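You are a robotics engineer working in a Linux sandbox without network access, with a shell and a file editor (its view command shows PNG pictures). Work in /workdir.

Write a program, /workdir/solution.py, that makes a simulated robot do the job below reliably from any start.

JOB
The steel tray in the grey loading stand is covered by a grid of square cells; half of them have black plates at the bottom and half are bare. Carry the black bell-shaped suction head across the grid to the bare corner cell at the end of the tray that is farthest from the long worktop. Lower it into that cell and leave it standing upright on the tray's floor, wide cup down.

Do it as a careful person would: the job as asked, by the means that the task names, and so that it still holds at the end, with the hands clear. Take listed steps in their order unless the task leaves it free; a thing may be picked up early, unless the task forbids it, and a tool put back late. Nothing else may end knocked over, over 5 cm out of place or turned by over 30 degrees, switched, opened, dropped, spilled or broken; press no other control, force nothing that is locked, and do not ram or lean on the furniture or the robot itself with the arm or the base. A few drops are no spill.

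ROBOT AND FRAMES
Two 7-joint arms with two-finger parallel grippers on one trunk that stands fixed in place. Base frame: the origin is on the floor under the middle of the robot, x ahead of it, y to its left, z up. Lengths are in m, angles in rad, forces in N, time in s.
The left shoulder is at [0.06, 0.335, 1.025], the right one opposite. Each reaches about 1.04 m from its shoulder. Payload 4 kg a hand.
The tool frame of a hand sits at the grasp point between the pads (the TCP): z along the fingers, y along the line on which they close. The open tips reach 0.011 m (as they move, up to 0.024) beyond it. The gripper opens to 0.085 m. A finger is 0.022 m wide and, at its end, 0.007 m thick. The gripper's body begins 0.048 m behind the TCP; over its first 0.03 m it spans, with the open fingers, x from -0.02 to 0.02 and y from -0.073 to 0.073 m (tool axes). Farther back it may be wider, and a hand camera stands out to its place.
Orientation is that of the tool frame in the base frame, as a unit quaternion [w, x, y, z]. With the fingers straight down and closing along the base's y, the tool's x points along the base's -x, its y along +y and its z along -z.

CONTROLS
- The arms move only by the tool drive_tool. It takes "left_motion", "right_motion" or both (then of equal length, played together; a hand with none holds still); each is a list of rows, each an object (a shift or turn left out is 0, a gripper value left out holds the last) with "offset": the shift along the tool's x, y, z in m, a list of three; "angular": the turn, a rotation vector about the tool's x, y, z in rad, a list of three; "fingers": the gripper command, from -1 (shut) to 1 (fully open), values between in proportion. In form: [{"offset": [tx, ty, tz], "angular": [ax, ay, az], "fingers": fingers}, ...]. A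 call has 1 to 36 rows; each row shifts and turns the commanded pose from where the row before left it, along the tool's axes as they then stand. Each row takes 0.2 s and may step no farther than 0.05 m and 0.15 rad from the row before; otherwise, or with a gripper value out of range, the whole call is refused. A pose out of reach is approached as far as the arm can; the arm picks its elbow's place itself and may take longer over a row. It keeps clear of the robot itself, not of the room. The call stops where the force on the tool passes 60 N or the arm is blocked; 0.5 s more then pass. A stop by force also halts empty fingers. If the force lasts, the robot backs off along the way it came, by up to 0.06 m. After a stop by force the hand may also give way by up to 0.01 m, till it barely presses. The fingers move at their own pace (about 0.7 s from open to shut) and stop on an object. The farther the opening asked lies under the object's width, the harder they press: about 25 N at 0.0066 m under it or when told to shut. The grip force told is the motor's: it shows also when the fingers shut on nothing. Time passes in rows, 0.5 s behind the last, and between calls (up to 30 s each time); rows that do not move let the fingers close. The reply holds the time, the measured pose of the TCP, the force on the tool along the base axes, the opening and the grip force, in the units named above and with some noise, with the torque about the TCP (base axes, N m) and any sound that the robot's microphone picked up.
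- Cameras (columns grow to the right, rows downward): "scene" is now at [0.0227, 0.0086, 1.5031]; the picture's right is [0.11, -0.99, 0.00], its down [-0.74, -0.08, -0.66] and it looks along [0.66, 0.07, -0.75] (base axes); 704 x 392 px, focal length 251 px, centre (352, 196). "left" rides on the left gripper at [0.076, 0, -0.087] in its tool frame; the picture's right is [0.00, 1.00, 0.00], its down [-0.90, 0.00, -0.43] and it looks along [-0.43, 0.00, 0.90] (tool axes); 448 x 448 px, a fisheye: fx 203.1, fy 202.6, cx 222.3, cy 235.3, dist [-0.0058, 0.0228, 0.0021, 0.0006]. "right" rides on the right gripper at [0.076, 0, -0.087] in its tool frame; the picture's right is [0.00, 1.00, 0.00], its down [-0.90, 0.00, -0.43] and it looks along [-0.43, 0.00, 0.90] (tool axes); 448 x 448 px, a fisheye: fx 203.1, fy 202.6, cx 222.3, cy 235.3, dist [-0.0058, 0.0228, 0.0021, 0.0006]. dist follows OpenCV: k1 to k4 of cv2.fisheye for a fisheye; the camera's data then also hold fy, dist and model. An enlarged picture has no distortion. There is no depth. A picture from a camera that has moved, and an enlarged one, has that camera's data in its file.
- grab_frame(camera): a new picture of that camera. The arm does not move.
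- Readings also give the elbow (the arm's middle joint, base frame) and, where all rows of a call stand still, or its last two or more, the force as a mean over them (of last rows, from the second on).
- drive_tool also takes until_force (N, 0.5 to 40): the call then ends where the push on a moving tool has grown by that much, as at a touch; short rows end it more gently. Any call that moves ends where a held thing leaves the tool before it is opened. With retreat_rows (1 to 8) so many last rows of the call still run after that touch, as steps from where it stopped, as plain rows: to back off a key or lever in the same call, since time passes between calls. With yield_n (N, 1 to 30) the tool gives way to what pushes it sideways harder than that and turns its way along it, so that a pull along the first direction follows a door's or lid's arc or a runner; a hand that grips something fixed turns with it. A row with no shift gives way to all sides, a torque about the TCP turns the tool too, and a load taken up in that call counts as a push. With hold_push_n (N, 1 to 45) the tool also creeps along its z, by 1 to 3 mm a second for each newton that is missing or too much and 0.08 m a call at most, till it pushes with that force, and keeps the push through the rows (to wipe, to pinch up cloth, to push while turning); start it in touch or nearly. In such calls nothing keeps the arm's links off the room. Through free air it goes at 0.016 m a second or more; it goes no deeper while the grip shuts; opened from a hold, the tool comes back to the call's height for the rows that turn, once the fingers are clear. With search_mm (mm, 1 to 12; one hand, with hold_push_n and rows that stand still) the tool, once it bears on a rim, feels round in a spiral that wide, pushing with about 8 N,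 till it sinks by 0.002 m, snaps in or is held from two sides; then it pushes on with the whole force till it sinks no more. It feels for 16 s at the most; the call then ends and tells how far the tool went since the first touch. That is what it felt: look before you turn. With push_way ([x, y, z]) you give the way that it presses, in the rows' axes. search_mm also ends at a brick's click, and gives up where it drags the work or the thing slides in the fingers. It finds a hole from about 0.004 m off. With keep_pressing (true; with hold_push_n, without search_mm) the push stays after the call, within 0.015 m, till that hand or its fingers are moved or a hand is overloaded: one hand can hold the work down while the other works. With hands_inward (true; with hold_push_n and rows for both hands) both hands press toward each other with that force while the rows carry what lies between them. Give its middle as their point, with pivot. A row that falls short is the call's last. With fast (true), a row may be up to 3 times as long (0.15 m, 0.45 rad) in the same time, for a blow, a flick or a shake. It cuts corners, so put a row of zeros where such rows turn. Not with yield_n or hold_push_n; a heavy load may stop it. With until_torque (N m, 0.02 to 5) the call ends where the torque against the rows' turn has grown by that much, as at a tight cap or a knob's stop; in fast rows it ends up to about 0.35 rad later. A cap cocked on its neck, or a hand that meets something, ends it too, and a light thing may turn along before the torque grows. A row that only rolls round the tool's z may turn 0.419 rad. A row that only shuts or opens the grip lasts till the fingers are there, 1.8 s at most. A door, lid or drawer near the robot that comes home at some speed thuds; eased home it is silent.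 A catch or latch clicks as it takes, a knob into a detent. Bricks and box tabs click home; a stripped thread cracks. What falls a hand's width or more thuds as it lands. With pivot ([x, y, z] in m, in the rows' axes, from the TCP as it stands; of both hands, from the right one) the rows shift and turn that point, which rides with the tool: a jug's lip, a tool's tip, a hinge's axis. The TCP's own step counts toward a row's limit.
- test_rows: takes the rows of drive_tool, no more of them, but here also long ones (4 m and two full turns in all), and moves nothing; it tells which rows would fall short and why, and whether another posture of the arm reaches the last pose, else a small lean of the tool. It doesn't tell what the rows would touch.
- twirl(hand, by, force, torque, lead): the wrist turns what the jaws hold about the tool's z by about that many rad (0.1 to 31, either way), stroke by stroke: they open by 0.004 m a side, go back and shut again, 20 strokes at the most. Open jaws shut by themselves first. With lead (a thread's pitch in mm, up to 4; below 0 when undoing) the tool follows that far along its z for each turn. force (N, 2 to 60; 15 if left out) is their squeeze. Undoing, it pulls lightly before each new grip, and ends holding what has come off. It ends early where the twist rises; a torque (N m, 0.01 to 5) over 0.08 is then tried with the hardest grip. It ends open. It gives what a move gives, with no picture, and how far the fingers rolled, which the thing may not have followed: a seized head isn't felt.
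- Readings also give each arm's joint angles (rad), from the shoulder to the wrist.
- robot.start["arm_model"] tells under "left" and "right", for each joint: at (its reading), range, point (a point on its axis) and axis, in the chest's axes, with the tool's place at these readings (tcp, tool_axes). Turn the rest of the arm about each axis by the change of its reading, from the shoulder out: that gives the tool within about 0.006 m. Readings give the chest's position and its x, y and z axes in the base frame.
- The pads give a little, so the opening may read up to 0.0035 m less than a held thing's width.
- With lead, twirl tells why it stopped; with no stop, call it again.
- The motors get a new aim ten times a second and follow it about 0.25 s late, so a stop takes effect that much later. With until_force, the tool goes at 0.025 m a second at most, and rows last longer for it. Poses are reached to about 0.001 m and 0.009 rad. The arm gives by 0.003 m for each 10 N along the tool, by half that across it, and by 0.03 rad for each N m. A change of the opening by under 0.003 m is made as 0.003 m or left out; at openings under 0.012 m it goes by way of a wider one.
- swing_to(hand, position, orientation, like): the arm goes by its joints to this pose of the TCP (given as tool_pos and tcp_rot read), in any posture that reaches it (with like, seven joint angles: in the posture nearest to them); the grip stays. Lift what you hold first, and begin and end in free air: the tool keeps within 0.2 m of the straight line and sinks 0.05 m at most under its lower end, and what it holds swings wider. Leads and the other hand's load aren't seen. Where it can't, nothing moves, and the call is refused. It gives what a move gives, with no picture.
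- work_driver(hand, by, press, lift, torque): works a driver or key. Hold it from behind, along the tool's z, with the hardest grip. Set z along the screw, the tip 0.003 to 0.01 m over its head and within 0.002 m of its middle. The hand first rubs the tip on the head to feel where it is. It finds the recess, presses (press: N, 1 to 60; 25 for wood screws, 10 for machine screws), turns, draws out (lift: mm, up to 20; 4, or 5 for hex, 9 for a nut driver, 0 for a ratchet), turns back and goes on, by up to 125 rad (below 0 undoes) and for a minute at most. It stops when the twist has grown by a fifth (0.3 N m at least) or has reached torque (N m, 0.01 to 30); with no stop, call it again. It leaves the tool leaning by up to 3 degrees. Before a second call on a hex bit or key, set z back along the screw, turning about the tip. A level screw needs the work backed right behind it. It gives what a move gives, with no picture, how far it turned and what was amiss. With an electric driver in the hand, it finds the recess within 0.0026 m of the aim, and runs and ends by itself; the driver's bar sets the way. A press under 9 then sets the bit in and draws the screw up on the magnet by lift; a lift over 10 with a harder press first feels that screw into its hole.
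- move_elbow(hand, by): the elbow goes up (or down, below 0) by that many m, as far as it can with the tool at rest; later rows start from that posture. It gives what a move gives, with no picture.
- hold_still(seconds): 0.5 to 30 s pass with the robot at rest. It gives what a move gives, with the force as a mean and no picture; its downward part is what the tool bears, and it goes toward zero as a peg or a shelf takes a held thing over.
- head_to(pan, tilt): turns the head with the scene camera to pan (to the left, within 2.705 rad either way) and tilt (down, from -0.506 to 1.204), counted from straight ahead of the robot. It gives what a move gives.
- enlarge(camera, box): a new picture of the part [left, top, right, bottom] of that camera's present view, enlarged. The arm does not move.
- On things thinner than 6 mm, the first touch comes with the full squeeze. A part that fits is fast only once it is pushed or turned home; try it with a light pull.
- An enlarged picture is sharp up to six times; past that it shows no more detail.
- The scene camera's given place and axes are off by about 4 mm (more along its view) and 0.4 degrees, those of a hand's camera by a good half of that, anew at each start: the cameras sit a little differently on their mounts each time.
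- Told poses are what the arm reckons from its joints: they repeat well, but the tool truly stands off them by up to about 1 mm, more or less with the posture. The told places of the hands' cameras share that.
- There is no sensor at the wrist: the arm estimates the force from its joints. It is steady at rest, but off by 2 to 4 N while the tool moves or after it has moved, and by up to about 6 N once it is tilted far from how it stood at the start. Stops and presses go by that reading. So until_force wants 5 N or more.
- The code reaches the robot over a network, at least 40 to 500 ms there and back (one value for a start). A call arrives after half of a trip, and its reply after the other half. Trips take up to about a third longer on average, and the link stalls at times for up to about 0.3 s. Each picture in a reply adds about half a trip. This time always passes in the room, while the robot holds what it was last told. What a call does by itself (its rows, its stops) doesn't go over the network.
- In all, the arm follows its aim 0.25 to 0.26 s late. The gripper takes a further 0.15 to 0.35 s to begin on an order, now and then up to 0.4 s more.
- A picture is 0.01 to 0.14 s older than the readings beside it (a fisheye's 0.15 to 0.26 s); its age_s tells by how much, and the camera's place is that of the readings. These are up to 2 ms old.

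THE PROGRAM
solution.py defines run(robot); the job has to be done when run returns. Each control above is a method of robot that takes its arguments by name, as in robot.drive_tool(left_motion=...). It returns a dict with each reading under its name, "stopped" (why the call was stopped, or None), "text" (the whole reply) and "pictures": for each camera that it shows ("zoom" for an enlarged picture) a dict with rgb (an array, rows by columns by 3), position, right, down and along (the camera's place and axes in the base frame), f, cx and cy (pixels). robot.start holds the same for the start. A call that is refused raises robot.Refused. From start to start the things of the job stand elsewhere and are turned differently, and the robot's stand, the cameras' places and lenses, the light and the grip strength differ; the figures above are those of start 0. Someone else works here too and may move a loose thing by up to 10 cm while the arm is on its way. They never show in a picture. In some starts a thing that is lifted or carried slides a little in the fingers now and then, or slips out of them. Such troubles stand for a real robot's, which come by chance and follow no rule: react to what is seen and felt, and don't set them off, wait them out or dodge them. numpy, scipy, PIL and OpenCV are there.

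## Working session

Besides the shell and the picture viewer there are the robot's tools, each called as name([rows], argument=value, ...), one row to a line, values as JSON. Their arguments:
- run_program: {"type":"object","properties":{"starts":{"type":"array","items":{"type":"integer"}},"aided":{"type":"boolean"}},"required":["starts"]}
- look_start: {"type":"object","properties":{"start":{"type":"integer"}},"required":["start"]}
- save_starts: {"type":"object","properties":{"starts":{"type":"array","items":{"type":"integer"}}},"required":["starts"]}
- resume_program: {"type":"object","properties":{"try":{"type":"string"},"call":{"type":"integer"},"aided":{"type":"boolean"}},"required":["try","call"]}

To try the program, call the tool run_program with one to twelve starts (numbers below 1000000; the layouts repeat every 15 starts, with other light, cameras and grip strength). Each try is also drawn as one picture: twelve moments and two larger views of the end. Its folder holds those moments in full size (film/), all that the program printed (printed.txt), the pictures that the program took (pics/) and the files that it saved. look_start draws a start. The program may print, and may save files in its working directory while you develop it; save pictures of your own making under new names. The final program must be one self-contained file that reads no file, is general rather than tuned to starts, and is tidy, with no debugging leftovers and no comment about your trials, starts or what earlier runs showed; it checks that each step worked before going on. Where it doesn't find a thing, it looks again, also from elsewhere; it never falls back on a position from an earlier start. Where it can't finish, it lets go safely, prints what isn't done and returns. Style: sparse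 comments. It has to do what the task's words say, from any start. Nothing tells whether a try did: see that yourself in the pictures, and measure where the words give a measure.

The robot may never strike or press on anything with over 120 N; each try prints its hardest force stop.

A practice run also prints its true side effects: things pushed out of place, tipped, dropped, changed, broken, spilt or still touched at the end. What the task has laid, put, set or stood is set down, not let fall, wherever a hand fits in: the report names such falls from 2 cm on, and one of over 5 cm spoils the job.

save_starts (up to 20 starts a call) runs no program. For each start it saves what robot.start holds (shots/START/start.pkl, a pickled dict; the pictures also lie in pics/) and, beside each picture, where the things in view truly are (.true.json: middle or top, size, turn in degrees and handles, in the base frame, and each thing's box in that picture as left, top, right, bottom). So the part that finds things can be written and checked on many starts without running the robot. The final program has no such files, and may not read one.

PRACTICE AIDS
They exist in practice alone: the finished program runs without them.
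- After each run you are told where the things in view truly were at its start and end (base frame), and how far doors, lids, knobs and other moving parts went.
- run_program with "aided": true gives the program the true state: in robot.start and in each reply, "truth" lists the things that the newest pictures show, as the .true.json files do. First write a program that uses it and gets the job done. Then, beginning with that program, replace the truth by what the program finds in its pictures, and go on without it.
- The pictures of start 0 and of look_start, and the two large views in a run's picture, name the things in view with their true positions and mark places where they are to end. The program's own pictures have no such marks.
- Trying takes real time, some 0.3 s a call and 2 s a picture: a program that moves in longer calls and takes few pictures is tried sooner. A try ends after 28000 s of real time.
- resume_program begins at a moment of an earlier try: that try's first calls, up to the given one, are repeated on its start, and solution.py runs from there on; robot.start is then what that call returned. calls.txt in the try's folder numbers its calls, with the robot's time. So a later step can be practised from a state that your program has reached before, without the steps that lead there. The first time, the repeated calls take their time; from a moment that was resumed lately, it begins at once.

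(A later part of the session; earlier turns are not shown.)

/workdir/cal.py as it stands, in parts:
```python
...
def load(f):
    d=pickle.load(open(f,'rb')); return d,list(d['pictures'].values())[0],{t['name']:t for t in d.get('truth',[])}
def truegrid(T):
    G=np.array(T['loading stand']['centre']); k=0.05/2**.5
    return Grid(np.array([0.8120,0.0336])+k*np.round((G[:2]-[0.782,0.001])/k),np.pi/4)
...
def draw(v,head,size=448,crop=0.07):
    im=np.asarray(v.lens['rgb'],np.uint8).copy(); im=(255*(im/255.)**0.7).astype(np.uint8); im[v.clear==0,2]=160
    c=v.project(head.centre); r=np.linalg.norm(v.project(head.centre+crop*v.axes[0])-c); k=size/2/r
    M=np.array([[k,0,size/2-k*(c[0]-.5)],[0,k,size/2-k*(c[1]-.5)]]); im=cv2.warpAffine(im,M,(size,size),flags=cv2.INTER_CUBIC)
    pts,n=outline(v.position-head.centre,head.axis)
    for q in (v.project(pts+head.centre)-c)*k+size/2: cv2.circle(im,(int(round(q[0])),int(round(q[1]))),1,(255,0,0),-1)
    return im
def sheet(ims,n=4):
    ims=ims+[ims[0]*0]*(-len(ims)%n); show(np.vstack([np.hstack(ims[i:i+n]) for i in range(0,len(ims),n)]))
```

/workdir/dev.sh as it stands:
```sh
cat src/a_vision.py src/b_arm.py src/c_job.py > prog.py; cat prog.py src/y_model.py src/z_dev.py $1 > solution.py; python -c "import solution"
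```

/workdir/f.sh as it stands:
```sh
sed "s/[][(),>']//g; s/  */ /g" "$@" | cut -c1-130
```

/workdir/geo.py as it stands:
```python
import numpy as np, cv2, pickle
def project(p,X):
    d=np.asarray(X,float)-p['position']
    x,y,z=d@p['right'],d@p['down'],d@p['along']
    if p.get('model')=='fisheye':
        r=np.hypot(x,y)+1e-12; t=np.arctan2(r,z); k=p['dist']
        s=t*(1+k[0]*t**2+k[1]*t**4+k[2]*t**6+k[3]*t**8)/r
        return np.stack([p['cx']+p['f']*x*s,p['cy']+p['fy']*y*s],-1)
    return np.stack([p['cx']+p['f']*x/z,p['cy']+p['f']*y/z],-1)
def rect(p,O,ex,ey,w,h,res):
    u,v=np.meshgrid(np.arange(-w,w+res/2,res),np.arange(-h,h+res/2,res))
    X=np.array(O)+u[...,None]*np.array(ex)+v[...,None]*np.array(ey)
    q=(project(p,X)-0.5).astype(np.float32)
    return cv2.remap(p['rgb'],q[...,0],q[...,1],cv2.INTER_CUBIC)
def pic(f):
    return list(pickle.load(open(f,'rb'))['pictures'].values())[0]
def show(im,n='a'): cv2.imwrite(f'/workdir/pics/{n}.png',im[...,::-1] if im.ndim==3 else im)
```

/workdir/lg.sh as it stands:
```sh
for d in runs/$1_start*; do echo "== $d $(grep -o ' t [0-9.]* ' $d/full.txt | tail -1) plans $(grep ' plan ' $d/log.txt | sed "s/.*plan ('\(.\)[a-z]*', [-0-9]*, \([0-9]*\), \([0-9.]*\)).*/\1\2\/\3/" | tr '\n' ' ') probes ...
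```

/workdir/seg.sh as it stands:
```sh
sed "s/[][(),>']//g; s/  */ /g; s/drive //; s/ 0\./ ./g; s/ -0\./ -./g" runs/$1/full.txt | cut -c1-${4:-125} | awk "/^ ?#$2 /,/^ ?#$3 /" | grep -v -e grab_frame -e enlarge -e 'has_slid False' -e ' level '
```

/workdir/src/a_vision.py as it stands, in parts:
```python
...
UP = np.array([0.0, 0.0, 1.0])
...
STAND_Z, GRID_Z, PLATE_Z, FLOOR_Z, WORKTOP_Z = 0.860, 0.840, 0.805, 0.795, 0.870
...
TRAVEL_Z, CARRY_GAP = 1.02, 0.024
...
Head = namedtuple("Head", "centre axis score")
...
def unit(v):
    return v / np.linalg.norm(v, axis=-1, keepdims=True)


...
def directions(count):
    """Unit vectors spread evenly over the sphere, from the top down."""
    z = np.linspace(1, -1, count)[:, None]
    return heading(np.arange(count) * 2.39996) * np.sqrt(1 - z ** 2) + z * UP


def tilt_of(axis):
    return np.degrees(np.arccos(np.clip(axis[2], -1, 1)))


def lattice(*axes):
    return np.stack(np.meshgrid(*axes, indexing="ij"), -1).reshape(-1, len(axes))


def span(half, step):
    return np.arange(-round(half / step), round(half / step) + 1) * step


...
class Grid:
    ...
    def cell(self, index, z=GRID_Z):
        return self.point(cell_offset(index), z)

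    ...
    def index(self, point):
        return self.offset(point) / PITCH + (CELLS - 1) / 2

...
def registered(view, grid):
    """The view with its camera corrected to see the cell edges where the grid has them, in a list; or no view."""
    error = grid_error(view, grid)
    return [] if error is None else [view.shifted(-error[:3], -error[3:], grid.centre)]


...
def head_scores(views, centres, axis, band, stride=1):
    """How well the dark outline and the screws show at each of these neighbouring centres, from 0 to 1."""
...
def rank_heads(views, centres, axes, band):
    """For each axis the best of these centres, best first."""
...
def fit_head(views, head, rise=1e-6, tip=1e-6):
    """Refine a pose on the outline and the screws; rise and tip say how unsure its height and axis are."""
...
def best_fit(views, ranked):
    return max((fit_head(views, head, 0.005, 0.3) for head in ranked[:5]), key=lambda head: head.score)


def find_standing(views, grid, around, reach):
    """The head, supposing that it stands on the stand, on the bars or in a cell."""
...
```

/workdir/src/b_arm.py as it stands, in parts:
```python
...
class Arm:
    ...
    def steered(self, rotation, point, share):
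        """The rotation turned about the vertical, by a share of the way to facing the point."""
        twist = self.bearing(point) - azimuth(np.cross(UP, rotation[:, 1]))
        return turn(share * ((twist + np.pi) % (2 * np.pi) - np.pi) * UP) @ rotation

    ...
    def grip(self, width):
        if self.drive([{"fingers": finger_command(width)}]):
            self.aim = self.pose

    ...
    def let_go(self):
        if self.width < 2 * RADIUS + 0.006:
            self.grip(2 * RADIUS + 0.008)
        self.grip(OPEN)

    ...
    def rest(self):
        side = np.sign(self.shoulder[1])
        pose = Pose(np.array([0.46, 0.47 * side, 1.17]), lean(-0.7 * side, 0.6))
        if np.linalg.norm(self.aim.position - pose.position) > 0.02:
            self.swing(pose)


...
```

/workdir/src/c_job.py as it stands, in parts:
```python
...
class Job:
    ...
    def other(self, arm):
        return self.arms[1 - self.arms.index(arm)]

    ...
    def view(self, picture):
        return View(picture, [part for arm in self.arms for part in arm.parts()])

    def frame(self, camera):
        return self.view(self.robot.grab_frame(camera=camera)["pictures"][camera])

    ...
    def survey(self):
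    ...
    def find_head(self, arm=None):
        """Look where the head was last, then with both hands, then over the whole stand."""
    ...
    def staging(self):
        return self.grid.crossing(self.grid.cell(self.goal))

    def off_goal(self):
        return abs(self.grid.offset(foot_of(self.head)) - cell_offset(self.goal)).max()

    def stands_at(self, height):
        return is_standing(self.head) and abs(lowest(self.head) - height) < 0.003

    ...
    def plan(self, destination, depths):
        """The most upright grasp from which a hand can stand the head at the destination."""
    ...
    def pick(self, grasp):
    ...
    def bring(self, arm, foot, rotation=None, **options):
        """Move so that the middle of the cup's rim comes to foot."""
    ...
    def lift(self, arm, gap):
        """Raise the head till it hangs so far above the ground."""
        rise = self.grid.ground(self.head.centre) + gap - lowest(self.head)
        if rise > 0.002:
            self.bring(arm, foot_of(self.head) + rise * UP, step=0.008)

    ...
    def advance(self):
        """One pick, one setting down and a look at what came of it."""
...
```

run_program(starts=[15,12,5,16,0], aided=true)

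```text
start 15: the program ran to its end; ended at 95 s after 75 calls; force stops 0; side effects: none; picture: runs/016_start15/film.png
truly, at the start (base frame, m): suction head middle [0.677, 0.285, 0.89], turned 73.0 degrees; first outer open grid cell top [0.764, -0.153, 0.795], turned 135.0 degrees; loading stand middle [0.782, 0.001, 0.43], turned 135.0 degrees; disc deburrer plug middle [0.321, 0.467, 0.912], turned 135.0 degrees; disc deburrer cord middle [0.357, 0.524, 0.896]; black nest plate middle [0.697, 0.009, 0.8], turned 135.0 degrees
truly, at the end (base frame, m): suction head middle [0.765, -0.154, 0.825], turned 44.0 degrees; first outer open grid cell top [0.764, -0.153, 0.795], turned 135.0 degrees; loading stand middle [0.782, 0.001, 0.43], turned 135.0 degrees; disc deburrer plug middle [0.321, 0.467, 0.912], turned 135.0 degrees; disc deburrer cord middle [0.357, 0.524, 0.896]; machined bush middle [0.49, 0.642, 0.902], turned 135.0 degrees; abrasive disc middle [0.245, 0.599, 0.961], turned to 0.0 degrees (shut 0.0, open 360.0); red-ringed short bush middle [0.444, 0.688, 0.902], turned 135.0 degrees; finished part carrier middle [0.467, 0.665, 0.876], turned 135.0 degrees; machined bush middle [0.537, 0.689, 0.902], turned 135.0 degrees; square cover plate middle [0.629, 0.61, 0.871], turned 131.0 degrees; machined bush middle [0.491, 0.735, 0.902], turned 135.0 degrees; square cover plate middle [0.704, 0.537, 0.871], turned 136.0 degrees
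truly, parts that move: abrasive disc turns from 0 (shut) to 360 (open) degrees: 0 at the start, 0 to 0 on the way, 0 at the end; vent button slides from 0 (shut) to 3 (open) mm: -0 at the start, -0 to -0 on the way, -0 at the end; sliding carrier plate slides from 0 (shut) to 240 (open) mm: 0 at the start, 0 to 0 on the way, 0 at the end

start 12: the program ran to its end; ended at 122 s after 122 calls; force stops 0; side effects: none; picture: runs/016_start12/film.png
truly, at the start (base frame, m): suction head middle [0.646, 0.251, 0.89], turned -55.0 degrees; first outer open grid cell top [0.728, -0.188, 0.795], turned 135.0 degrees; loading stand middle [0.746, -0.034, 0.43], turned 135.0 degrees; disc deburrer plug middle [0.286, 0.431, 0.912], turned 135.0 degrees; vent button middle [0.646, 0.251, 0.922], slid to -0.0 (shut 0.0, open 0.003); black nest plate middle [0.662, -0.026, 0.8], turned 135.0 degrees
truly, at the end (base frame, m): suction head middle [0.728, -0.187, 0.825], turned -87.0 degrees; first outer open grid cell top [0.728, -0.188, 0.795], turned 135.0 degrees; loading stand middle [0.746, -0.034, 0.43], turned 135.0 degrees; machined bush middle [0.454, 0.606, 0.902], turned 135.0 degrees; disc deburrer plug middle [0.286, 0.431, 0.912], turned 135.0 degrees; disc deburrer cord middle [0.321, 0.489, 0.896]; machined bush middle [0.502, 0.654, 0.902], turned 135.0 degrees; red-ringed short bush middle [0.408, 0.652, 0.902], turned 135.0 degrees; finished part carrier middle [0.431, 0.629, 0.876], turned 135.0 degrees; abrasive disc middle [0.21, 0.564, 0.961], turned to 0.0 degrees (shut 0.0, open 360.0); machined bush middle [0.456, 0.7, 0.902], turned 135.0 degrees; square cover plate middle [0.663, 0.578, 0.871], turned 131.0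 degrees; square cover plate middle [0.738, 0.505, 0.871], turned 136.0 degrees
truly, parts that move: vent button slides from 0 (shut) to 3 (open) mm: -0 at the start, -0 to 3 on the way, -0 at the end; abrasive disc turns from 0 (shut) to 360 (open) degrees: 0 at the start, 0 to 0 on the way, 0 at the end; sliding carrier plate slides from 0 (shut) to 240 (open) mm: 0 at the start, 0 to 0 on the way, 0 at the end

start 5: the program ran to its end; ended at 123 s after 80 calls; force stops 0; side effects: none; picture: runs/016_start5/film.png
truly, at the start (base frame, m): suction head middle [0.742, 0.366, 0.89], turned -16.0 degrees; first outer open grid cell top [0.764, -0.153, 0.795], turned 135.0 degrees; loading stand middle [0.782, 0.001, 0.43], turned 135.0 degrees; disc deburrer plug middle [0.321, 0.467, 0.912], turned 135.0 degrees; disc deburrer cord middle [0.357, 0.524, 0.896]; abrasive disc middle [0.245, 0.599, 0.961], turned to 0.0 degrees (shut 0.0, open 360.0); machined bush middle [0.49, 0.642, 0.902], turned 135.0 degrees; square cover plate middle [0.697, 0.544, 0.871], turned 136.0 degrees; square cover plate middle [0.622, 0.617, 0.871], turned 131.0 degrees; finished part carrier middle [0.467, 0.665, 0.876], turned 135.0 degrees; red-ringed short bush middle [0.444, 0.688, 0.902], turned 135.0 degrees; machined bush middle [0.537, 0.689, 0.902], turned 135.0 degrees
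truly, at the end (base frame, m): suction head middle [0.763, -0.154, 0.825], turned -58.0 degrees; first outer open grid cell top [0.764, -0.153, 0.795], turned 135.0 degrees; loading stand middle [0.782, 0.001, 0.43], turned 135.0 degrees; disc deburrer plug middle [0.321, 0.467, 0.912], turned 135.0 degrees; disc deburrer cord middle [0.357, 0.524, 0.896]; machined bush middle [0.49, 0.642, 0.902], turned 135.0 degrees; abrasive disc middle [0.245, 0.599, 0.961], turned to 0.0 degrees (shut 0.0, open 360.0); red-ringed short bush middle [0.444, 0.688, 0.902], turned 135.0 degrees; finished part carrier middle [0.467, 0.665, 0.876], turned 135.0 degrees; machined bush middle [0.537, 0.689, 0.902], turned 135.0 degrees; square cover plate middle [0.622, 0.617, 0.871], turned 131.0 degrees; machined bush middle [0.491, 0.735, 0.902], turned 135.0 degrees; square cover plate middle [0.697, 0.544, 0.871], turned 136.0 degrees
truly, parts that move: abrasive disc turns from 0 (shut) to 360 (open) degrees: 0 at the start, 0 to 0 on the way, 0 at the end; vent button slides from 0 (shut) to 3 (open) mm: -0 at the start, -0 to -0 on the way, -0 at the end; sliding carrier plate slides from 0 (shut) to 240 (open) mm: 0 at the start, 0 to 0 on the way, 0 at the end

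start 16: the program ran to its end; ended at 117 s after 88 calls; force stops 0; side effects: none; picture: runs/016_start16/film.png
truly, at the start (base frame, m): suction head middle [0.742, 0.293, 0.89], turned -102.0 degrees; first outer open grid cell top [0.764, -0.224, 0.795], turned 135.0 degrees; loading stand middle [0.782, -0.07, 0.43], turned 135.0 degrees; disc deburrer plug middle [0.321, 0.396, 0.912], turned 135.0 degrees; disc deburrer cord middle [0.357, 0.453, 0.896]; abrasive disc middle [0.245, 0.528, 0.961], turned to 0.0 degrees (shut 0.0, open 360.0); machined bush middle [0.49, 0.571, 0.902], turned 135.0 degrees
truly, at the end (base frame, m): suction head middle [0.765, -0.223, 0.825], turned -135.0 degrees; first outer open grid cell top [0.764, -0.224, 0.795], turned 135.0 degrees; loading stand middle [0.782, -0.07, 0.43], turned 135.0 degrees; machined bush middle [0.49, 0.571, 0.902], turned 135.0 degrees; disc deburrer cord middle [0.357, 0.453, 0.896]; disc deburrer plug middle [0.321, 0.396, 0.912], turned 135.0 degrees; abrasive disc middle [0.245, 0.528, 0.961], turned to 0.0 degrees (shut 0.0, open 360.0); red-ringed short bush middle [0.444, 0.617, 0.902], turned 135.0 degrees; finished part carrier middle [0.467, 0.594, 0.876], turned 135.0 degrees; machined bush middle [0.537, 0.619, 0.902], turned 135.0 degrees; machined bush middle [0.491, 0.665, 0.902], turned 135.0 degrees; square cover plate middle [0.73, 0.575, 0.871], turned 131.0 degrees; parts scale middle [0.375, 0.785, 0.879], turned 135.0 degrees
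truly, parts that move: abrasive disc turns from 0 (shut) to 360 (open) degrees: 0 at the start, 0 to 0 on the way, 0 at the end; vent button slides from 0 (shut) to 3 (open) mm: -0 at the start, -0 to -0 on the way, -0 at the end; sliding carrier plate slides from 0 (shut) to 240 (open) mm: 0 at the start, 0 to 0 on the way, 0 at the end

start 0: the program ran to its end; ended at 107 s after 77 calls; force stops 0; side effects: none; picture: runs/016_start0/film.png
truly, at the start (base frame, m): suction head middle [0.677, 0.285, 0.89], turned 73.0 degrees; first outer open grid cell top [0.764, -0.153, 0.795], turned 135.0 degrees; loading stand middle [0.782, 0.001, 0.43], turned 135.0 degrees; disc deburrer plug middle [0.321, 0.467, 0.912], turned 135.0 degrees; black nest plate middle [0.697, 0.009, 0.8], turned 135.0 degrees; disc deburrer cord middle [0.357, 0.524, 0.896]
truly, at the end (base frame, m): suction head middle [0.764, -0.152, 0.825], turned 45.0 degrees; first outer open grid cell top [0.764, -0.153, 0.795], turned 135.0 degrees; loading stand middle [0.782, 0.001, 0.43], turned 135.0 degrees; disc deburrer plug middle [0.321, 0.467, 0.912], turned 135.0 degrees; disc deburrer cord middle [0.357, 0.524, 0.896]; machined bush middle [0.49, 0.642, 0.902], turned 135.0 degrees; abrasive disc middle [0.245, 0.599, 0.961], turned to 0.0 degrees (shut 0.0, open 360.0); red-ringed short bush middle [0.444, 0.688, 0.902], turned 135.0 degrees; finished part carrier middle [0.467, 0.665, 0.876], turned 135.0 degrees; machined bush middle [0.537, 0.689, 0.902], turned 135.0 degrees; square cover plate middle [0.629, 0.61, 0.871], turned 131.0 degrees; machined bush middle [0.491, 0.735, 0.902], turned 135.0 degrees; square cover plate middle [0.704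, 0.537, 0.871], turned 136.0 degrees
truly, parts that move: abrasive disc turns from 0 (shut) to 360 (open) degrees: 0 at the start, 0 to 0 on the way, 0 at the end; vent button slides from 0 (shut) to 3 (open) mm: -0 at the start, -0 to -0 on the way, -0 at the end; sliding carrier plate slides from 0 (shut) to 240 (open) mm: 0 at the start, 0 to 0 on the way, 0 at the end
```

```bash
cd /workdir; sh lg.sh 016; for s in 15 12 5 16 0; do sh f.sh runs/016_start$s/log.txt | grep -e has_slid -e ' pick' -e GRID; done; sh seg.sh 016_start0 36 50
```

```text
== runs/016_start0  t 107.1  plans r37/1 r12/0  probes 1 vents 0 slid 2 grid 1
== runs/016_start12  t 122.2  plans r32/1 r17/1 r12/0  probes 1 vents 1 slid 1 grid 1
== runs/016_start15  t 95.0  plans r37/1 r12/0  probes 1 vents 0 slid 0 grid 1
== runs/016_start16  t 116.7  plans r47/1 r12/0  probes 2 vents 0 slid 1 grid 1
== runs/016_start5  t 122.8  plans l27/1 l27/0  probes 1 vents 0 slid 2 grid 1
GRID 0.813 0.033 0.817 0
#18 t32 pick idx 3.7 5.7 z0.902 tilt 0 s0.86 | err 3.3 -1.3 -0.1 T 1
#53 t67 pick idx 0.5 0.5 z0.870 tilt 0 s0.90 | err 1.6 -1.9 0. T 0
GRID 0.777 -0.003 0.817 0
#22 t32 pick idx 3.8 5.7 z0.904 tilt 0 s0.91 | err 1.1 0.6 0.2 T 0
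#28 t35 has_slid True idx 2.7 5.7 z0.894 tilt 5 s0.88 | err 0.4 0.1 0.3 T 6
#70 t75 pick idx 2.7 5.7 z0.902 tilt 0 s0.87 | err -1.1 -1.2 1.2 T 0
#102 t101 pick idx 0.5 0.5 z0.870 tilt 0 s0.89 | err -1.8 -0.2 -0. T 0
GRID 0.813 0.033 0.817 0
#18 t41 pick idx 5.3 5.9 z0.902 tilt 0 s0.87 | err 0.1 -0.6 0.4 T 0
#24 t46 has_slid True idx 4.1 5.7 z0.903 tilt 5 s0.89 | err -1.9 0.1 -1.6 T 2
#33 t56 has_slid True idx 0.5 5.7 z0.915 tilt 7 s0.86 | err -0.7 0.9 -0.1 T 4
#60 t91 pick idx 0.5 0.5 z0.870 tilt 0 s0.89 | err -0.5 -0.7 -0. T 0
GRID 0.813 -0.038 0.817 0
#18 t36 pick idx 5.3 5.9 z0.908 tilt 0 s0.82 | err 1.4 0.6 3.5 T 0
#34 t51 has_slid True idx 0.5 2.5 z0.890 tilt 2 s0.75 | err 1. -0.4 -0.8 T 3
#56 t77 pick idx 0.5 0.6 z0.870 tilt 0 s0.90 | err 2.2 0.8 -0. T 0
GRID 0.813 0.033 0.817 0
#18 t34 pick idx 3.7 5.7 z0.904 tilt 0 s0.83 | err 0.9 1.5 -1.8 T 0
#24 t39 has_slid True idx 2.6 5.6 z0.914 tilt 5 s0.91 | err 0.2 1.3 -0.4 T 5
#39 t56 has_slid True idx 0.5 0.5 z0.890 tilt 9 s0.83 | err 0.8 1.5 -0.5 T 9
#56 t77 pick idx 0.5 0.5 z0.870 tilt 0 s0.90 | err -0.7 -0.2 -0. T 0
 #36 r 4 t 56.3 .7636 -.1006 .9077 F -1.1 -.5 -1.4 w .0552 T .763 -.105 .891 9 
#37 t56 sight -.8 .7 4.1 3.4 .8 3.5 idx .5 .6 z0.895 tilt 5 s0.91 | err 1.1 3. 4.6 T 9
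#39 t56 sight -.8 .8 4.2 3.4 .7 3.7 idx .5 .5 z0.890 tilt 9 s0.83 | err .8 1.5 -.5 T 9
#39 t56 has_slid True idx .5 .5 z0.890 tilt 9 s0.83 | err .8 1.5 -.5 T 9
 #40 r 2 t 60.1 .7667 -.1039 .8932 F .3 -.7 -.4 w .0552 T .764 -.106 .876 1 
#41 t60 sight -. -.1 -.1 -.3 .9 -.3 idx .5 .5 z0.876 tilt 0 s0.83 | err 1.4 2.5 -.2 T 1
 #42 r 1 t 61.8 .7673 -.104 .8903 F -.4 -.3 -.7 w .0552 T .765 -.106 .873 1 
 #43 r 1 t 62.9 .7676 -.1039 .8877 F -.3 -.8 1.6 w .0552 T .765 -.106 .871 1 
 #44 r 1 t 63.9 .7676 -.1039 .8876 F -2.0 -1.4 5.3 w .0552 T .765 -.106 .87 1 
 #45 r 1 t 65.1 .7678 -.1038 .8876 F -.6 -1.0 4.3 w .0552 T .765 -.106 .87 1 
#45 feel r -. -. -17.8 .1 .4 3.3 1. True
#45 t65 stand idx .5 .5 z0.876 tilt 0 s0.83 | err .4 1.5 5.8 T 1
 #46 r 1 t 66.7 .7675 -.104 .8864 F .5 .9 .9 w .0652 T .765 -.106 .87 0 
 #47 r 1 t 68.2 .7676 -.104 .8866 F .5 .9 .8 w .0852 T .765 -.106 .87 0 
```

```bash
cd /workdir && cat > e7.py <<'E'

def _run(robot):
    job = Job(robot); rng = np.random.default_rng(int(abs(robot.start['left_tool_pos'][0]) * 1e4) + int(robot.start['pictures']['scene']['rgb'].sum()) % 1000)
    job.head = job.survey()
    try:
        for trial in range(5):
            grasp = job.plan(job.grid.cell(job.staging()), [1]); arm = grasp.arm
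            job.other(arm).rest(); job.pick(grasp); job.lift(arm, 0.045)
            idx = np.array([0.5 + rng.uniform(-0.1, 0.1), rng.choice([1.0, 2.0, 3.0, 4.2]) + rng.uniform(-0.2, 0.2)])
            p = job.grid.cell(idx)
            job.bring(arm, p + 0.045 * UP, arm.steered(arm.aim.rotation, p, 1)); job.bring(arm, p + (CARRY_GAP + 0.01 * (idx[1] > 2.7)) * UP)
            arm.grip(0.064); arm.let_go(); robot.hold_still(seconds=1); job.frame(arm.name); print('DROP', idx * 10, robot.T, job.grid.index(np.array(robot.T['centre'])))
            job.find_head(arm)
            for _ in range(5):
                if job.stands_at(GRID_Z) or job.stands_at(STAND_Z): print('RECOVERED'); break
                if job.stands_at(FLOOR_Z) and job.off_goal() < 0.02: print('HOME'); return
                job.advance()
            else: print('STUCK'); return
    except (GiveUp, Mishap) as e: print('Not done', e)
E
sh dev.sh e7.py
```

```text
(no output)
```

run_program(starts=[13,18,8,14], aided=true)

```text
start 13: the program ran to its end; ended at 148 s after 92 calls; force stops 0; side effects: none; picture: runs/017_start13/film.png
truly, at the start (base frame, m): suction head middle [0.585, 0.202, 0.89], turned 70.0 degrees; first outer open grid cell top [0.764, -0.153, 0.795], turned 135.0 degrees; loading stand middle [0.782, 0.001, 0.43], turned 135.0 degrees; vent button middle [0.585, 0.202, 0.922], slid to -0.0 (shut 0.0, open 0.003); disc deburrer plug middle [0.321, 0.467, 0.912], turned 135.0 degrees; disc deburrer cord middle [0.357, 0.524, 0.896]
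truly, at the end (base frame, m): suction head middle [0.744, -0.092, 0.87], turned 47.0 degrees; first outer open grid cell top [0.764, -0.153, 0.795], turned 135.0 degrees; loading stand middle [0.782, 0.001, 0.43], turned 135.0 degrees; vent button middle [0.744, -0.092, 0.902], slid to -0.0 (shut 0.0, open 0.003); black nest plate middle [0.697, 0.009, 0.8], turned 135.0 degrees; steel cell grid middle [0.812, 0.033, 0.817], turned 135.0 degrees; steel parts tray middle [0.814, 0.034, 0.812], turned 135.0 degrees; sliding carrier plate middle [0.832, 0.045, 0.826], slid to 0.0 (shut 0.0, open 0.24); black nest plate middle [0.837, 0.148, 0.8], turned 135.0 degrees; disc deburrer plug middle [0.321, 0.467, 0.912], turned 135.0 degrees; disc deburrer cord middle [0.357, 0.524, 0.896]; machined bush middle [0.49, 0.642, 0.902], turned 135.0 degrees; abrasive disc middle [0.245, 0.599, 0.961], turned to 0.0 degrees (shut 0.0, open 360.0); red-ringed short bush middle [0.444, 0.688, 0.902], turned 135.0 degrees; finished part carrier middle [0.467, 0.665, 0.876], turned 135.0 degrees; machined bush middle [0.537, 0.689, 0.902], turned 135.0 degrees
truly, parts that move: vent button slides from 0 (shut) to 3 (open) mm: -0 at the start, -0 to -0 on the way, -0 at the end; abrasive disc turns from 0 (shut) to 360 (open) degrees: 0 at the start, 0 to 0 on the way, 0 at the end; sliding carrier plate slides from 0 (shut) to 240 (open) mm: 0 at the start, 0 to 0 on the way, 0 at the end

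start 18: the program ran to its end; ended at 87 s after 69 calls; force stops 0; side effects: none; picture: runs/017_start18/film.png
truly, at the start (base frame, m): suction head middle [0.518, 0.16, 0.89], turned -33.0 degrees; first outer open grid cell top [0.693, -0.153, 0.795], turned 135.0 degrees; loading stand middle [0.711, 0.001, 0.43], turned 135.0 degrees; vent button middle [0.518, 0.16, 0.922], slid to -0.0 (shut 0.0, open 0.003); disc deburrer plug middle [0.25, 0.467, 0.912], turned 135.0 degrees; black nest plate middle [0.626, 0.009, 0.8], turned 135.0 degrees; disc deburrer cord middle [0.286, 0.524, 0.896]
truly, at the end (base frame, m): suction head middle [0.521, 0.058, 0.869], turned -39.0 degrees; first outer open grid cell top [0.693, -0.153, 0.795], turned 135.0 degrees; loading stand middle [0.711, 0.001, 0.43], turned 135.0 degrees; machined bush middle [0.419, 0.642, 0.902], turned 135.0 degrees; disc deburrer plug middle [0.25, 0.467, 0.912], turned 135.0 degrees; disc deburrer cord middle [0.286, 0.524, 0.896]; square cover plate middle [0.615, 0.553, 0.871], turned 131.0 degrees; machined bush middle [0.467, 0.689, 0.902], turned 135.0 degrees; finished part carrier middle [0.396, 0.665, 0.876], turned 135.0 degrees; red-ringed short bush middle [0.373, 0.688, 0.902], turned 135.0 degrees; abrasive disc middle [0.175, 0.599, 0.961], turned to 0.0 degrees (shut 0.0, open 360.0); square cover plate middle [0.691, 0.48, 0.871], turned 136.0 degrees; machined bush middle [0.421, 0.735, 0.902], turned 135.0 degrees
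truly, parts that move: vent button slides from 0 (shut) to 3 (open) mm: -0 at the start, -0 to -0 on the way, -0 at the end; abrasive disc turns from 0 (shut) to 360 (open) degrees: 0 at the start, 0 to 0 on the way, 0 at the end; sliding carrier plate slides from 0 (shut) to 240 (open) mm: 0 at the start, 0 to 0 on the way, 0 at the end

start 8: the program ran to its end; ended at 69 s after 49 calls; force stops 0; side effects: none; picture: runs/017_start8/film.png
truly, at the start (base frame, m): suction head middle [0.424, 0.047, 0.89], turned -138.0 degrees; first outer open grid cell top [0.728, -0.188, 0.795], turned 135.0 degrees; loading stand middle [0.746, -0.034, 0.43], turned 135.0 degrees; vent button middle [0.424, 0.047, 0.922], slid to -0.0 (shut 0.0, open 0.003); black nest plate middle [0.662, -0.026, 0.8], turned 135.0 degrees; disc deburrer plug middle [0.286, 0.431, 0.912], turned 135.0 degrees; steel cell grid middle [0.777, -0.003, 0.817], turned 135.0 degrees; disc deburrer cord middle [0.321, 0.489, 0.896]; sliding carrier plate middle [0.796, 0.01, 0.826], slid to 0.0 (shut 0.0, open 0.24); steel parts tray middle [0.778, -0.001, 0.812], turned 135.0 degrees
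truly, at the end (base frame, m): suction head middle [0.566, 0.037, 0.869], turned -155.0 degrees; first outer open grid cell top [0.728, -0.188, 0.795], turned 135.0 degrees; loading stand middle [0.746, -0.034, 0.43], turned 135.0 degrees; vent button middle [0.573, 0.03, 0.9], slid to -0.0 (shut 0.0, open 0.003); black nest plate middle [0.662, -0.026, 0.8], turned 135.0 degrees; steel cell grid middle [0.777, -0.003, 0.817], turned 135.0 degrees; steel parts tray middle [0.778, -0.001, 0.812], turned 135.0 degrees; sliding carrier plate middle [0.796, 0.01, 0.826], slid to 0.0 (shut 0.0, open 0.24); black nest plate middle [0.801, 0.113, 0.8], turned 135.0 degrees; machined bush middle [0.454, 0.606, 0.902], turned 135.0 degrees; disc deburrer plug middle [0.286, 0.431, 0.912], turned 135.0 degrees; disc deburrer cord middle [0.321, 0.489, 0.896]; machined bush middle [0.502, 0.654, 0.902], turned 135.0 degrees; red-ringed short bush middle [0.408, 0.652, 0.902], turned 135.0 degrees; finished part carrier middle [0.431, 0.629, 0.876], turned 135.0 degrees; abrasive disc middle [0.21, 0.564, 0.961], turned to 0.0 degrees (shut 0.0, open 360.0)
truly, parts that move: vent button slides from 0 (shut) to 3 (open) mm: -0 at the start, -0 to -0 on the way, -0 at the end; sliding carrier plate slides from 0 (shut) to 240 (open) mm: 0 at the start, 0 to 0 on the way, 0 at the end; abrasive disc turns from 0 (shut) to 360 (open) degrees: 0 at the start, 0 to 0 on the way, 0 at the end

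start 14: the program ran to its end; ended at 280 s after 218 calls; force stops 0; side effects: none; picture: runs/017_start14/film.png
truly, at the start (base frame, m): suction head middle [0.466, 0.117, 0.89], turned -32.0 degrees; first outer open grid cell top [0.693, -0.153, 0.795], turned 135.0 degrees; loading stand middle [0.711, 0.001, 0.43], turned 135.0 degrees; disc deburrer plug middle [0.25, 0.467, 0.912], turned 135.0 degrees
truly, at the end (base frame, m): suction head middle [0.626, -0.042, 0.87], turned -43.0 degrees; first outer open grid cell top [0.693, -0.153, 0.795], turned 135.0 degrees; loading stand middle [0.711, 0.001, 0.43], turned 135.0 degrees; vent button middle [0.626, -0.042, 0.902], slid to -0.0 (shut 0.0, open 0.003); black nest plate middle [0.625, 0.011, 0.8], turned 135.0 degrees; steel cell grid middle [0.743, 0.033, 0.817], turned 135.0 degrees; steel parts tray middle [0.743, 0.034, 0.812], turned 135.0 degrees; sliding carrier plate middle [0.761, 0.045, 0.826], slid to 0.0001 (shut 0.0, open 0.24); black nest plate middle [0.766, 0.149, 0.8], turned 135.0 degrees
truly, parts that move: abrasive disc turns from 0 (shut) to 360 (open) degrees: 0 at the start, 0 to 0 on the way, 0 at the end; vent button slides from 0 (shut) to 3 (open) mm: -0 at the start, -0 to -0 on the way, -0 at the end; sliding carrier plate slides from 0 (shut) to 240 (open) mm: 0 at the start, 0 to 0.1 on the way, 0.1 at the end
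```

```bash
cd /workdir && cat > dl.sh <<'E'
for d in runs/$1_start*; do echo == $d; sed "s/{'name.*'centre': \(\[[^]]*\]\).*'tilt': \([0-9]*\).*}/\1 T\2/" $d/log.txt | grep -v -e survey -e 'pick.*tilt 0.*T 0' -e 'plan.*, 1) .*tilt 0' | sh f.sh | sed 's/\(plan.*\) idx.*/\1/'; done
E
sh dl.sh 017
```

```text
== runs/017_start13
GRID 0.813 0.033 0.817 0
DROP 4.2 10.8 0.734 -0.083 0.87 T0 0.4 1. 
#28 t52 find_head idx 0.4 1.1 z0.870 tilt 0 s0.94 | err -1.9 1.6 0. T 0
RECOVERED
DROP 4.7 30.1 0.648 0.009 0.87 T0 0.5 3. 
#44 t75 find_head idx 0.5 3. z0.870 tilt 0 s0.88 | err -2.9 0.5 0. T 0
RECOVERED
GRID 0.812 0.033 0.817 0
DROP 4.3 8.6 0.744 -0.092 0.87 T0 0.4 0.8
#60 t100 find_head idx 0.4 0.9 z0.870 tilt 0 s0.93 | err -1.7 1.4 0. T 0
RECOVERED
DROP 4.5 9.6 0.741 -0.087 0.87 T0 0.5 0.9
#76 t123 find_head idx 0.5 1. z0.870 tilt 0 s0.93 | err -2. 1.6 0. T 0
RECOVERED
DROP 4.4 8.7 0.744 -0.092 0.87 T0 0.4 0.8
#92 t145 find_head idx 0.4 0.9 z0.870 tilt 0 s0.92 | err -1.6 1.4 0. T 0
RECOVERED
== runs/017_start14
GRID 0.742 0.033 0.817 0
DROP 5. 21.4 0.617 -0.032 0.87 T0 0.5 2.1
#28 t48 find_head idx 0.5 2.1 z0.870 tilt 0 s0.88 | err -0.4 3.7 0. T 0
RECOVERED
DROP 4.8 31.9 0.61 0.042 0.841 T44 1.2 3. 
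#53 t78 find_head idx 1.2 3. z0.841 tilt 47 s0.71 | err -1.9 3.3 -0.5 T 44
#53 t78 plan right 35 47 0.3
#68 t102 pick idx 1.2 3.1 z0.842 tilt 44 s0.81 | err -1.6 2.8 0.8 T 44
#73 t107 has_slid True idx 1.2 3.1 z0.840 tilt 36 s0.81 | err 0.1 6.4 -1.4 T 45
#80 t113 has_slid True idx 1.2 3.1 z0.841 tilt 44 s0.82 | err -2.8 4.1 0.5 T 45
#87 t120 has_slid True idx 1.2 3.1 z0.841 tilt 41 s0.82 | err -2.2 2.5 -0.9 T 44
GRID 0.743 0.033 0.817 0
#109 t142 has_slid True idx 1.2 3. z0.884 tilt 43 s0.92 | err -1.2 2.1 -0.5 T 44
#109 t142 leave_cell idx 1.2 3. z0.884 tilt 43 s0.92 | err -1.2 2.1 -0.5 T 44
#113 t146 has_slid True idx 1.2 3. z0.895 tilt 43 s0.91 | err -1.4 1.2 -0.8 T 44
#127 t162 find_head idx 1.5 2.5 z0.870 tilt 0 s0.78 | err -0.1 2.6 -0. T 0
RECOVERED
DROP 5.3 20.3 0.625 -0.032 0.87 T0 0.5 2. 
#143 t181 find_head idx 0.5 2. z0.870 tilt 0 s0.89 | err 0.1 3.2 0. T 0
RECOVERED
DROP 4.6 41.8 0.523 0.065 0.864 T12 0.4 4.2
#168 t212 find_head idx 0.5 4.2 z0.864 tilt 11 s0.80 | err -0.8 2.6 -0. T 12
#168 t212 plan left -45 12 1
#183 t238 pick idx 0.5 4.2 z0.865 tilt 11 s0.92 | err -0.6 1. 0.7 T 12
#187 t243 has_slid True idx 0.5 4.2 z0.889 tilt 12 s0.88 | err -1.6 1.4 0.1 T 12
#202 t259 find_head idx 0.5 2.5 z0.870 tilt 0 s0.89 | err -1.1 1.2 -0. T 0
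RECOVERED
DROP 4.2 19.1 0.626 -0.042 0.87 T0 0.4 1.9
#218 t278 find_head idx 0.4 1.9 z0.870 tilt 0 s0.89 | err -1.2 1.7 -0. T 0
RECOVERED
== runs/017_start18
GRID 0.742 0.033 0.817 0
DROP 6. 29.2 0.587 0.011 0.87 T0 0.6 2.9
#28 t41 find_head idx 0.6 2.9 z0.870 tilt 0 s0.88 | err 0.1 -0.5 0. T 0
RECOVERED
DROP 4.7 31.4 0.57 0.015 0.87 T0 0.5 3.1
#44 t58 find_head idx 0.5 3.2 z0.870 tilt 0 s0.89 | err 0.1 0.1 -0. T 0
RECOVERED
DROP 4.3 42.8 0.521 0.058 0.869 T17 0.4 4.2
#69 t85 find_head idx 0.3 4.3 z0.824 tilt 166 s0.66 | err -11.5 0.8 -45. T 17
Not done no hand can take the suction head as it lies
== runs/017_start8
GRID 0.777 -0.003 0.817 0
DROP 4.7 28.7 0.618 -0.033 0.87 T0 0.5 2.9
#28 t44 find_head idx 0.5 2.9 z0.870 tilt 0 s0.87 | err 0.8 -1. 0. T 0
RECOVERED
DROP 5.9 43.2 0.566 0.037 0.869 T18 0.7 4.2
#44 t60 find_head idx 0.7 4.1 z0.870 tilt 0 s0.60 | err 6.8 -5.5 1. T 18
RECOVERED
Not done the head is not where it was
```

```bash
cd /workdir && cat >> cal.py <<'E'

def rawview(f):
    d,p,T=load(f)
    class R: start=d
    return Job(R).view(p),T
def views3(run,n):
    vs,TT=[],{}
    for k in (n-5,n-3,n-1): TT.update(load(f'{run}/p{k:03d}.pkl')[2])
    for k in (n-4,n-2,n):
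        v,T=rawview(f'{run}/p{k:03d}.pkl'); TT.update(T); vs.append(v)
    g=truegrid(TT); vs=[w for v in vs for w in registered(v,g)]
    c=np.array(TT['suction head']['centre']); a=unit(np.array(TT['vent button']['centre'])-c) if 'vent button' in TT else None
    return vs,g,c,a,TT['suction head']['tilt']
E
cat > t.py <<'E'
from cal import *
vs,g,c,a,t=views3('runs/017_start18',69)
h=fit_head(vs,Head(c,a,1),0.005,0.3); print(h,t,[head_scores([v],h.centre[None],h.axis,0.002) for v in vs])
ims=[draw(v,h,300) for v in vs]
vs,g,c,a,t=views3('runs/017_start14',53)
h=fit_head(vs,Head(c,a,1),0.005,0.3); print(h,t,[head_scores([v],h.centre[None],h.axis,0.002) for v in vs])
sheet(ims+[draw(v,h,300) for v in vs],3)
E
python t.py
```

```text
Traceback (most recent call last):
  File "/workdir/t.py", line 3, in <module>
    h=fit_head(vs,Head(c,a,1),0.005,0.3); print(h,t,[head_scores([v],h.centre[None],h.axis,0.002) for v in vs])
  File "/workdir/prog.py", line 375, in fit_head
    rows = np.vstack([np.vstack([outline_rows(view, centre, axis, reach), screw_rows(view, centre, axis)])
                                 ~~~~~~~~~~~~^^^^^^^^^^^^^^^^^^^^^^^^^^^
  File "/workdir/prog.py", line 345, in outline_rows
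    points, normals = outline(view.position - centre, axis)
                      ~~~~~~~^^^^^^^^^^^^^^^^^^^^^^^^^^^^^^
  File "/workdir/prog.py", line 267, in outline
    eye_height = eye @ axis
                 ~~~~^~~~~~
ValueError: matmul: Input operand 1 does not have enough dimensions (has 0, gufunc core with signature (n?,k),(k,m?)->(n?,m?) requires 1)
```

View /workdir/pics/a.png

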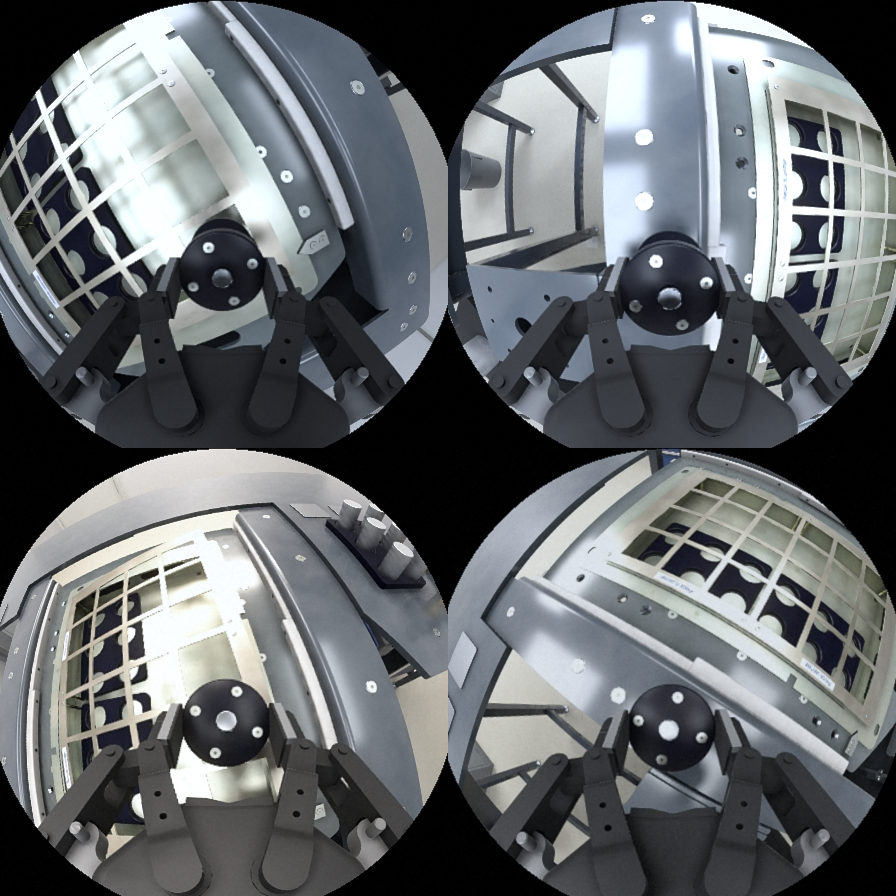

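```bash
cd /workdir && sh seg.sh 017_start18 54 69; cat > t.py <<'E'
from cal import *
ims=[]
for run,n in (('runs/017_start18',69),('runs/017_start14',53)):
    vs,g,c,a,t=views3(run,n)
    h=best_fit(vs,rank_heads(vs,c+lattice(*[span(0.002,0.002)]*3),directions(300),0.003)); print(h,tilt_of(h.axis),t,[head_scores([v],h.centre[None],h.axis,0.002) for v in vs])
    ims+=[draw(v,h,260) for v in vs]
    heights = GRID_Z + np.arange(-0.01, 0.055, 0.012)
    C=c*[1,1,0]+[0.004,0.003,0]+lattice(span(0.15,0.01),span(0.15,0.01),heights)
    for r in rank_heads(vs,C,directions(20)[:10],0.006)[:3]: print('  ',(r.centre-c)*1e3,tilt_of(r.axis),r.score)
    s=find_standing(vs,g,c,0.15); print('st',(s.centre-c)*1e3,s.score)
sheet(ims,3)
E
python t.py
```

```text
 #54 r 1 t 72.3 .5152 .0646 .9165 F 2.1 -.7 -.1 w .0645 T .517 .062 .874 5 
 #55 r 1 t 73.8 .5154 .0653 .916 F 1.9 -.2 .0 w .0852 T .521 .058 .869 17 
 #56 hold_ r 0 t 75.5 .5155 .0654 .9163 F 2.0 .0 -.2 w .0852 T .521 .058 .869 17 
DROP 4.3 42.8 {name: suction head centre: .521 .058 .869 size: .057 .057 .06 yaw: -39.0 tilt: 17 foot_top_z: .831 .907} .4 4.
 #61 r 3 t 78.2 .5152 .0652 .9714 F 1.2 .7 -.7 w .0852 T .521 .058 .869 17 
 #62 r 4 t 79.7 .4706 .0254 1.0204 F 3.0 -1.3 -.3 w .0852 T .521 .058 .869 17 
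 #63 swing r 0 t 85.1 .4599 -.4698 1.1699 F 2.7 .6 .1 w .0852 T .521 .058 .869 17 
Head(centre=array([0.52, 0.06, 0.87]), axis=array([ 0.21, -0.19,  0.96]), score=np.float64(0.8109181934016936)) 16.662899077088976 17 [array([0.88]), array([0.72]), array([0.72])]
   [-26.  -7. -27.] 80.91527971260892 0.6842437946422344
   [-16.  -7. -39.] 46.82644889274108 0.6372784969117904
   [ -6.  23. -39.] 37.86364636173037 0.5639165875391887
st [ 6.36 -6.34  1.  ] 0.427603905876183
Head(centre=array([0.61, 0.04, 0.84]), axis=array([0.53, 0.5 , 0.69]), score=np.float64(0.7150906852932603)) 46.6682135850017 44 [array([0.52]), array([0.66]), array([0.56])]
   [ 4. -7.  1.] 46.82644889274108 0.6662145713064107
   [ 14.  33. -11.] 80.91527971260892 0.6106033682823181
   [ 14.  43. -11.] 61.726286368634966 0.5684379091265541
st [-13.93  -7.96 -16.  ] 0.2749258632510198
```

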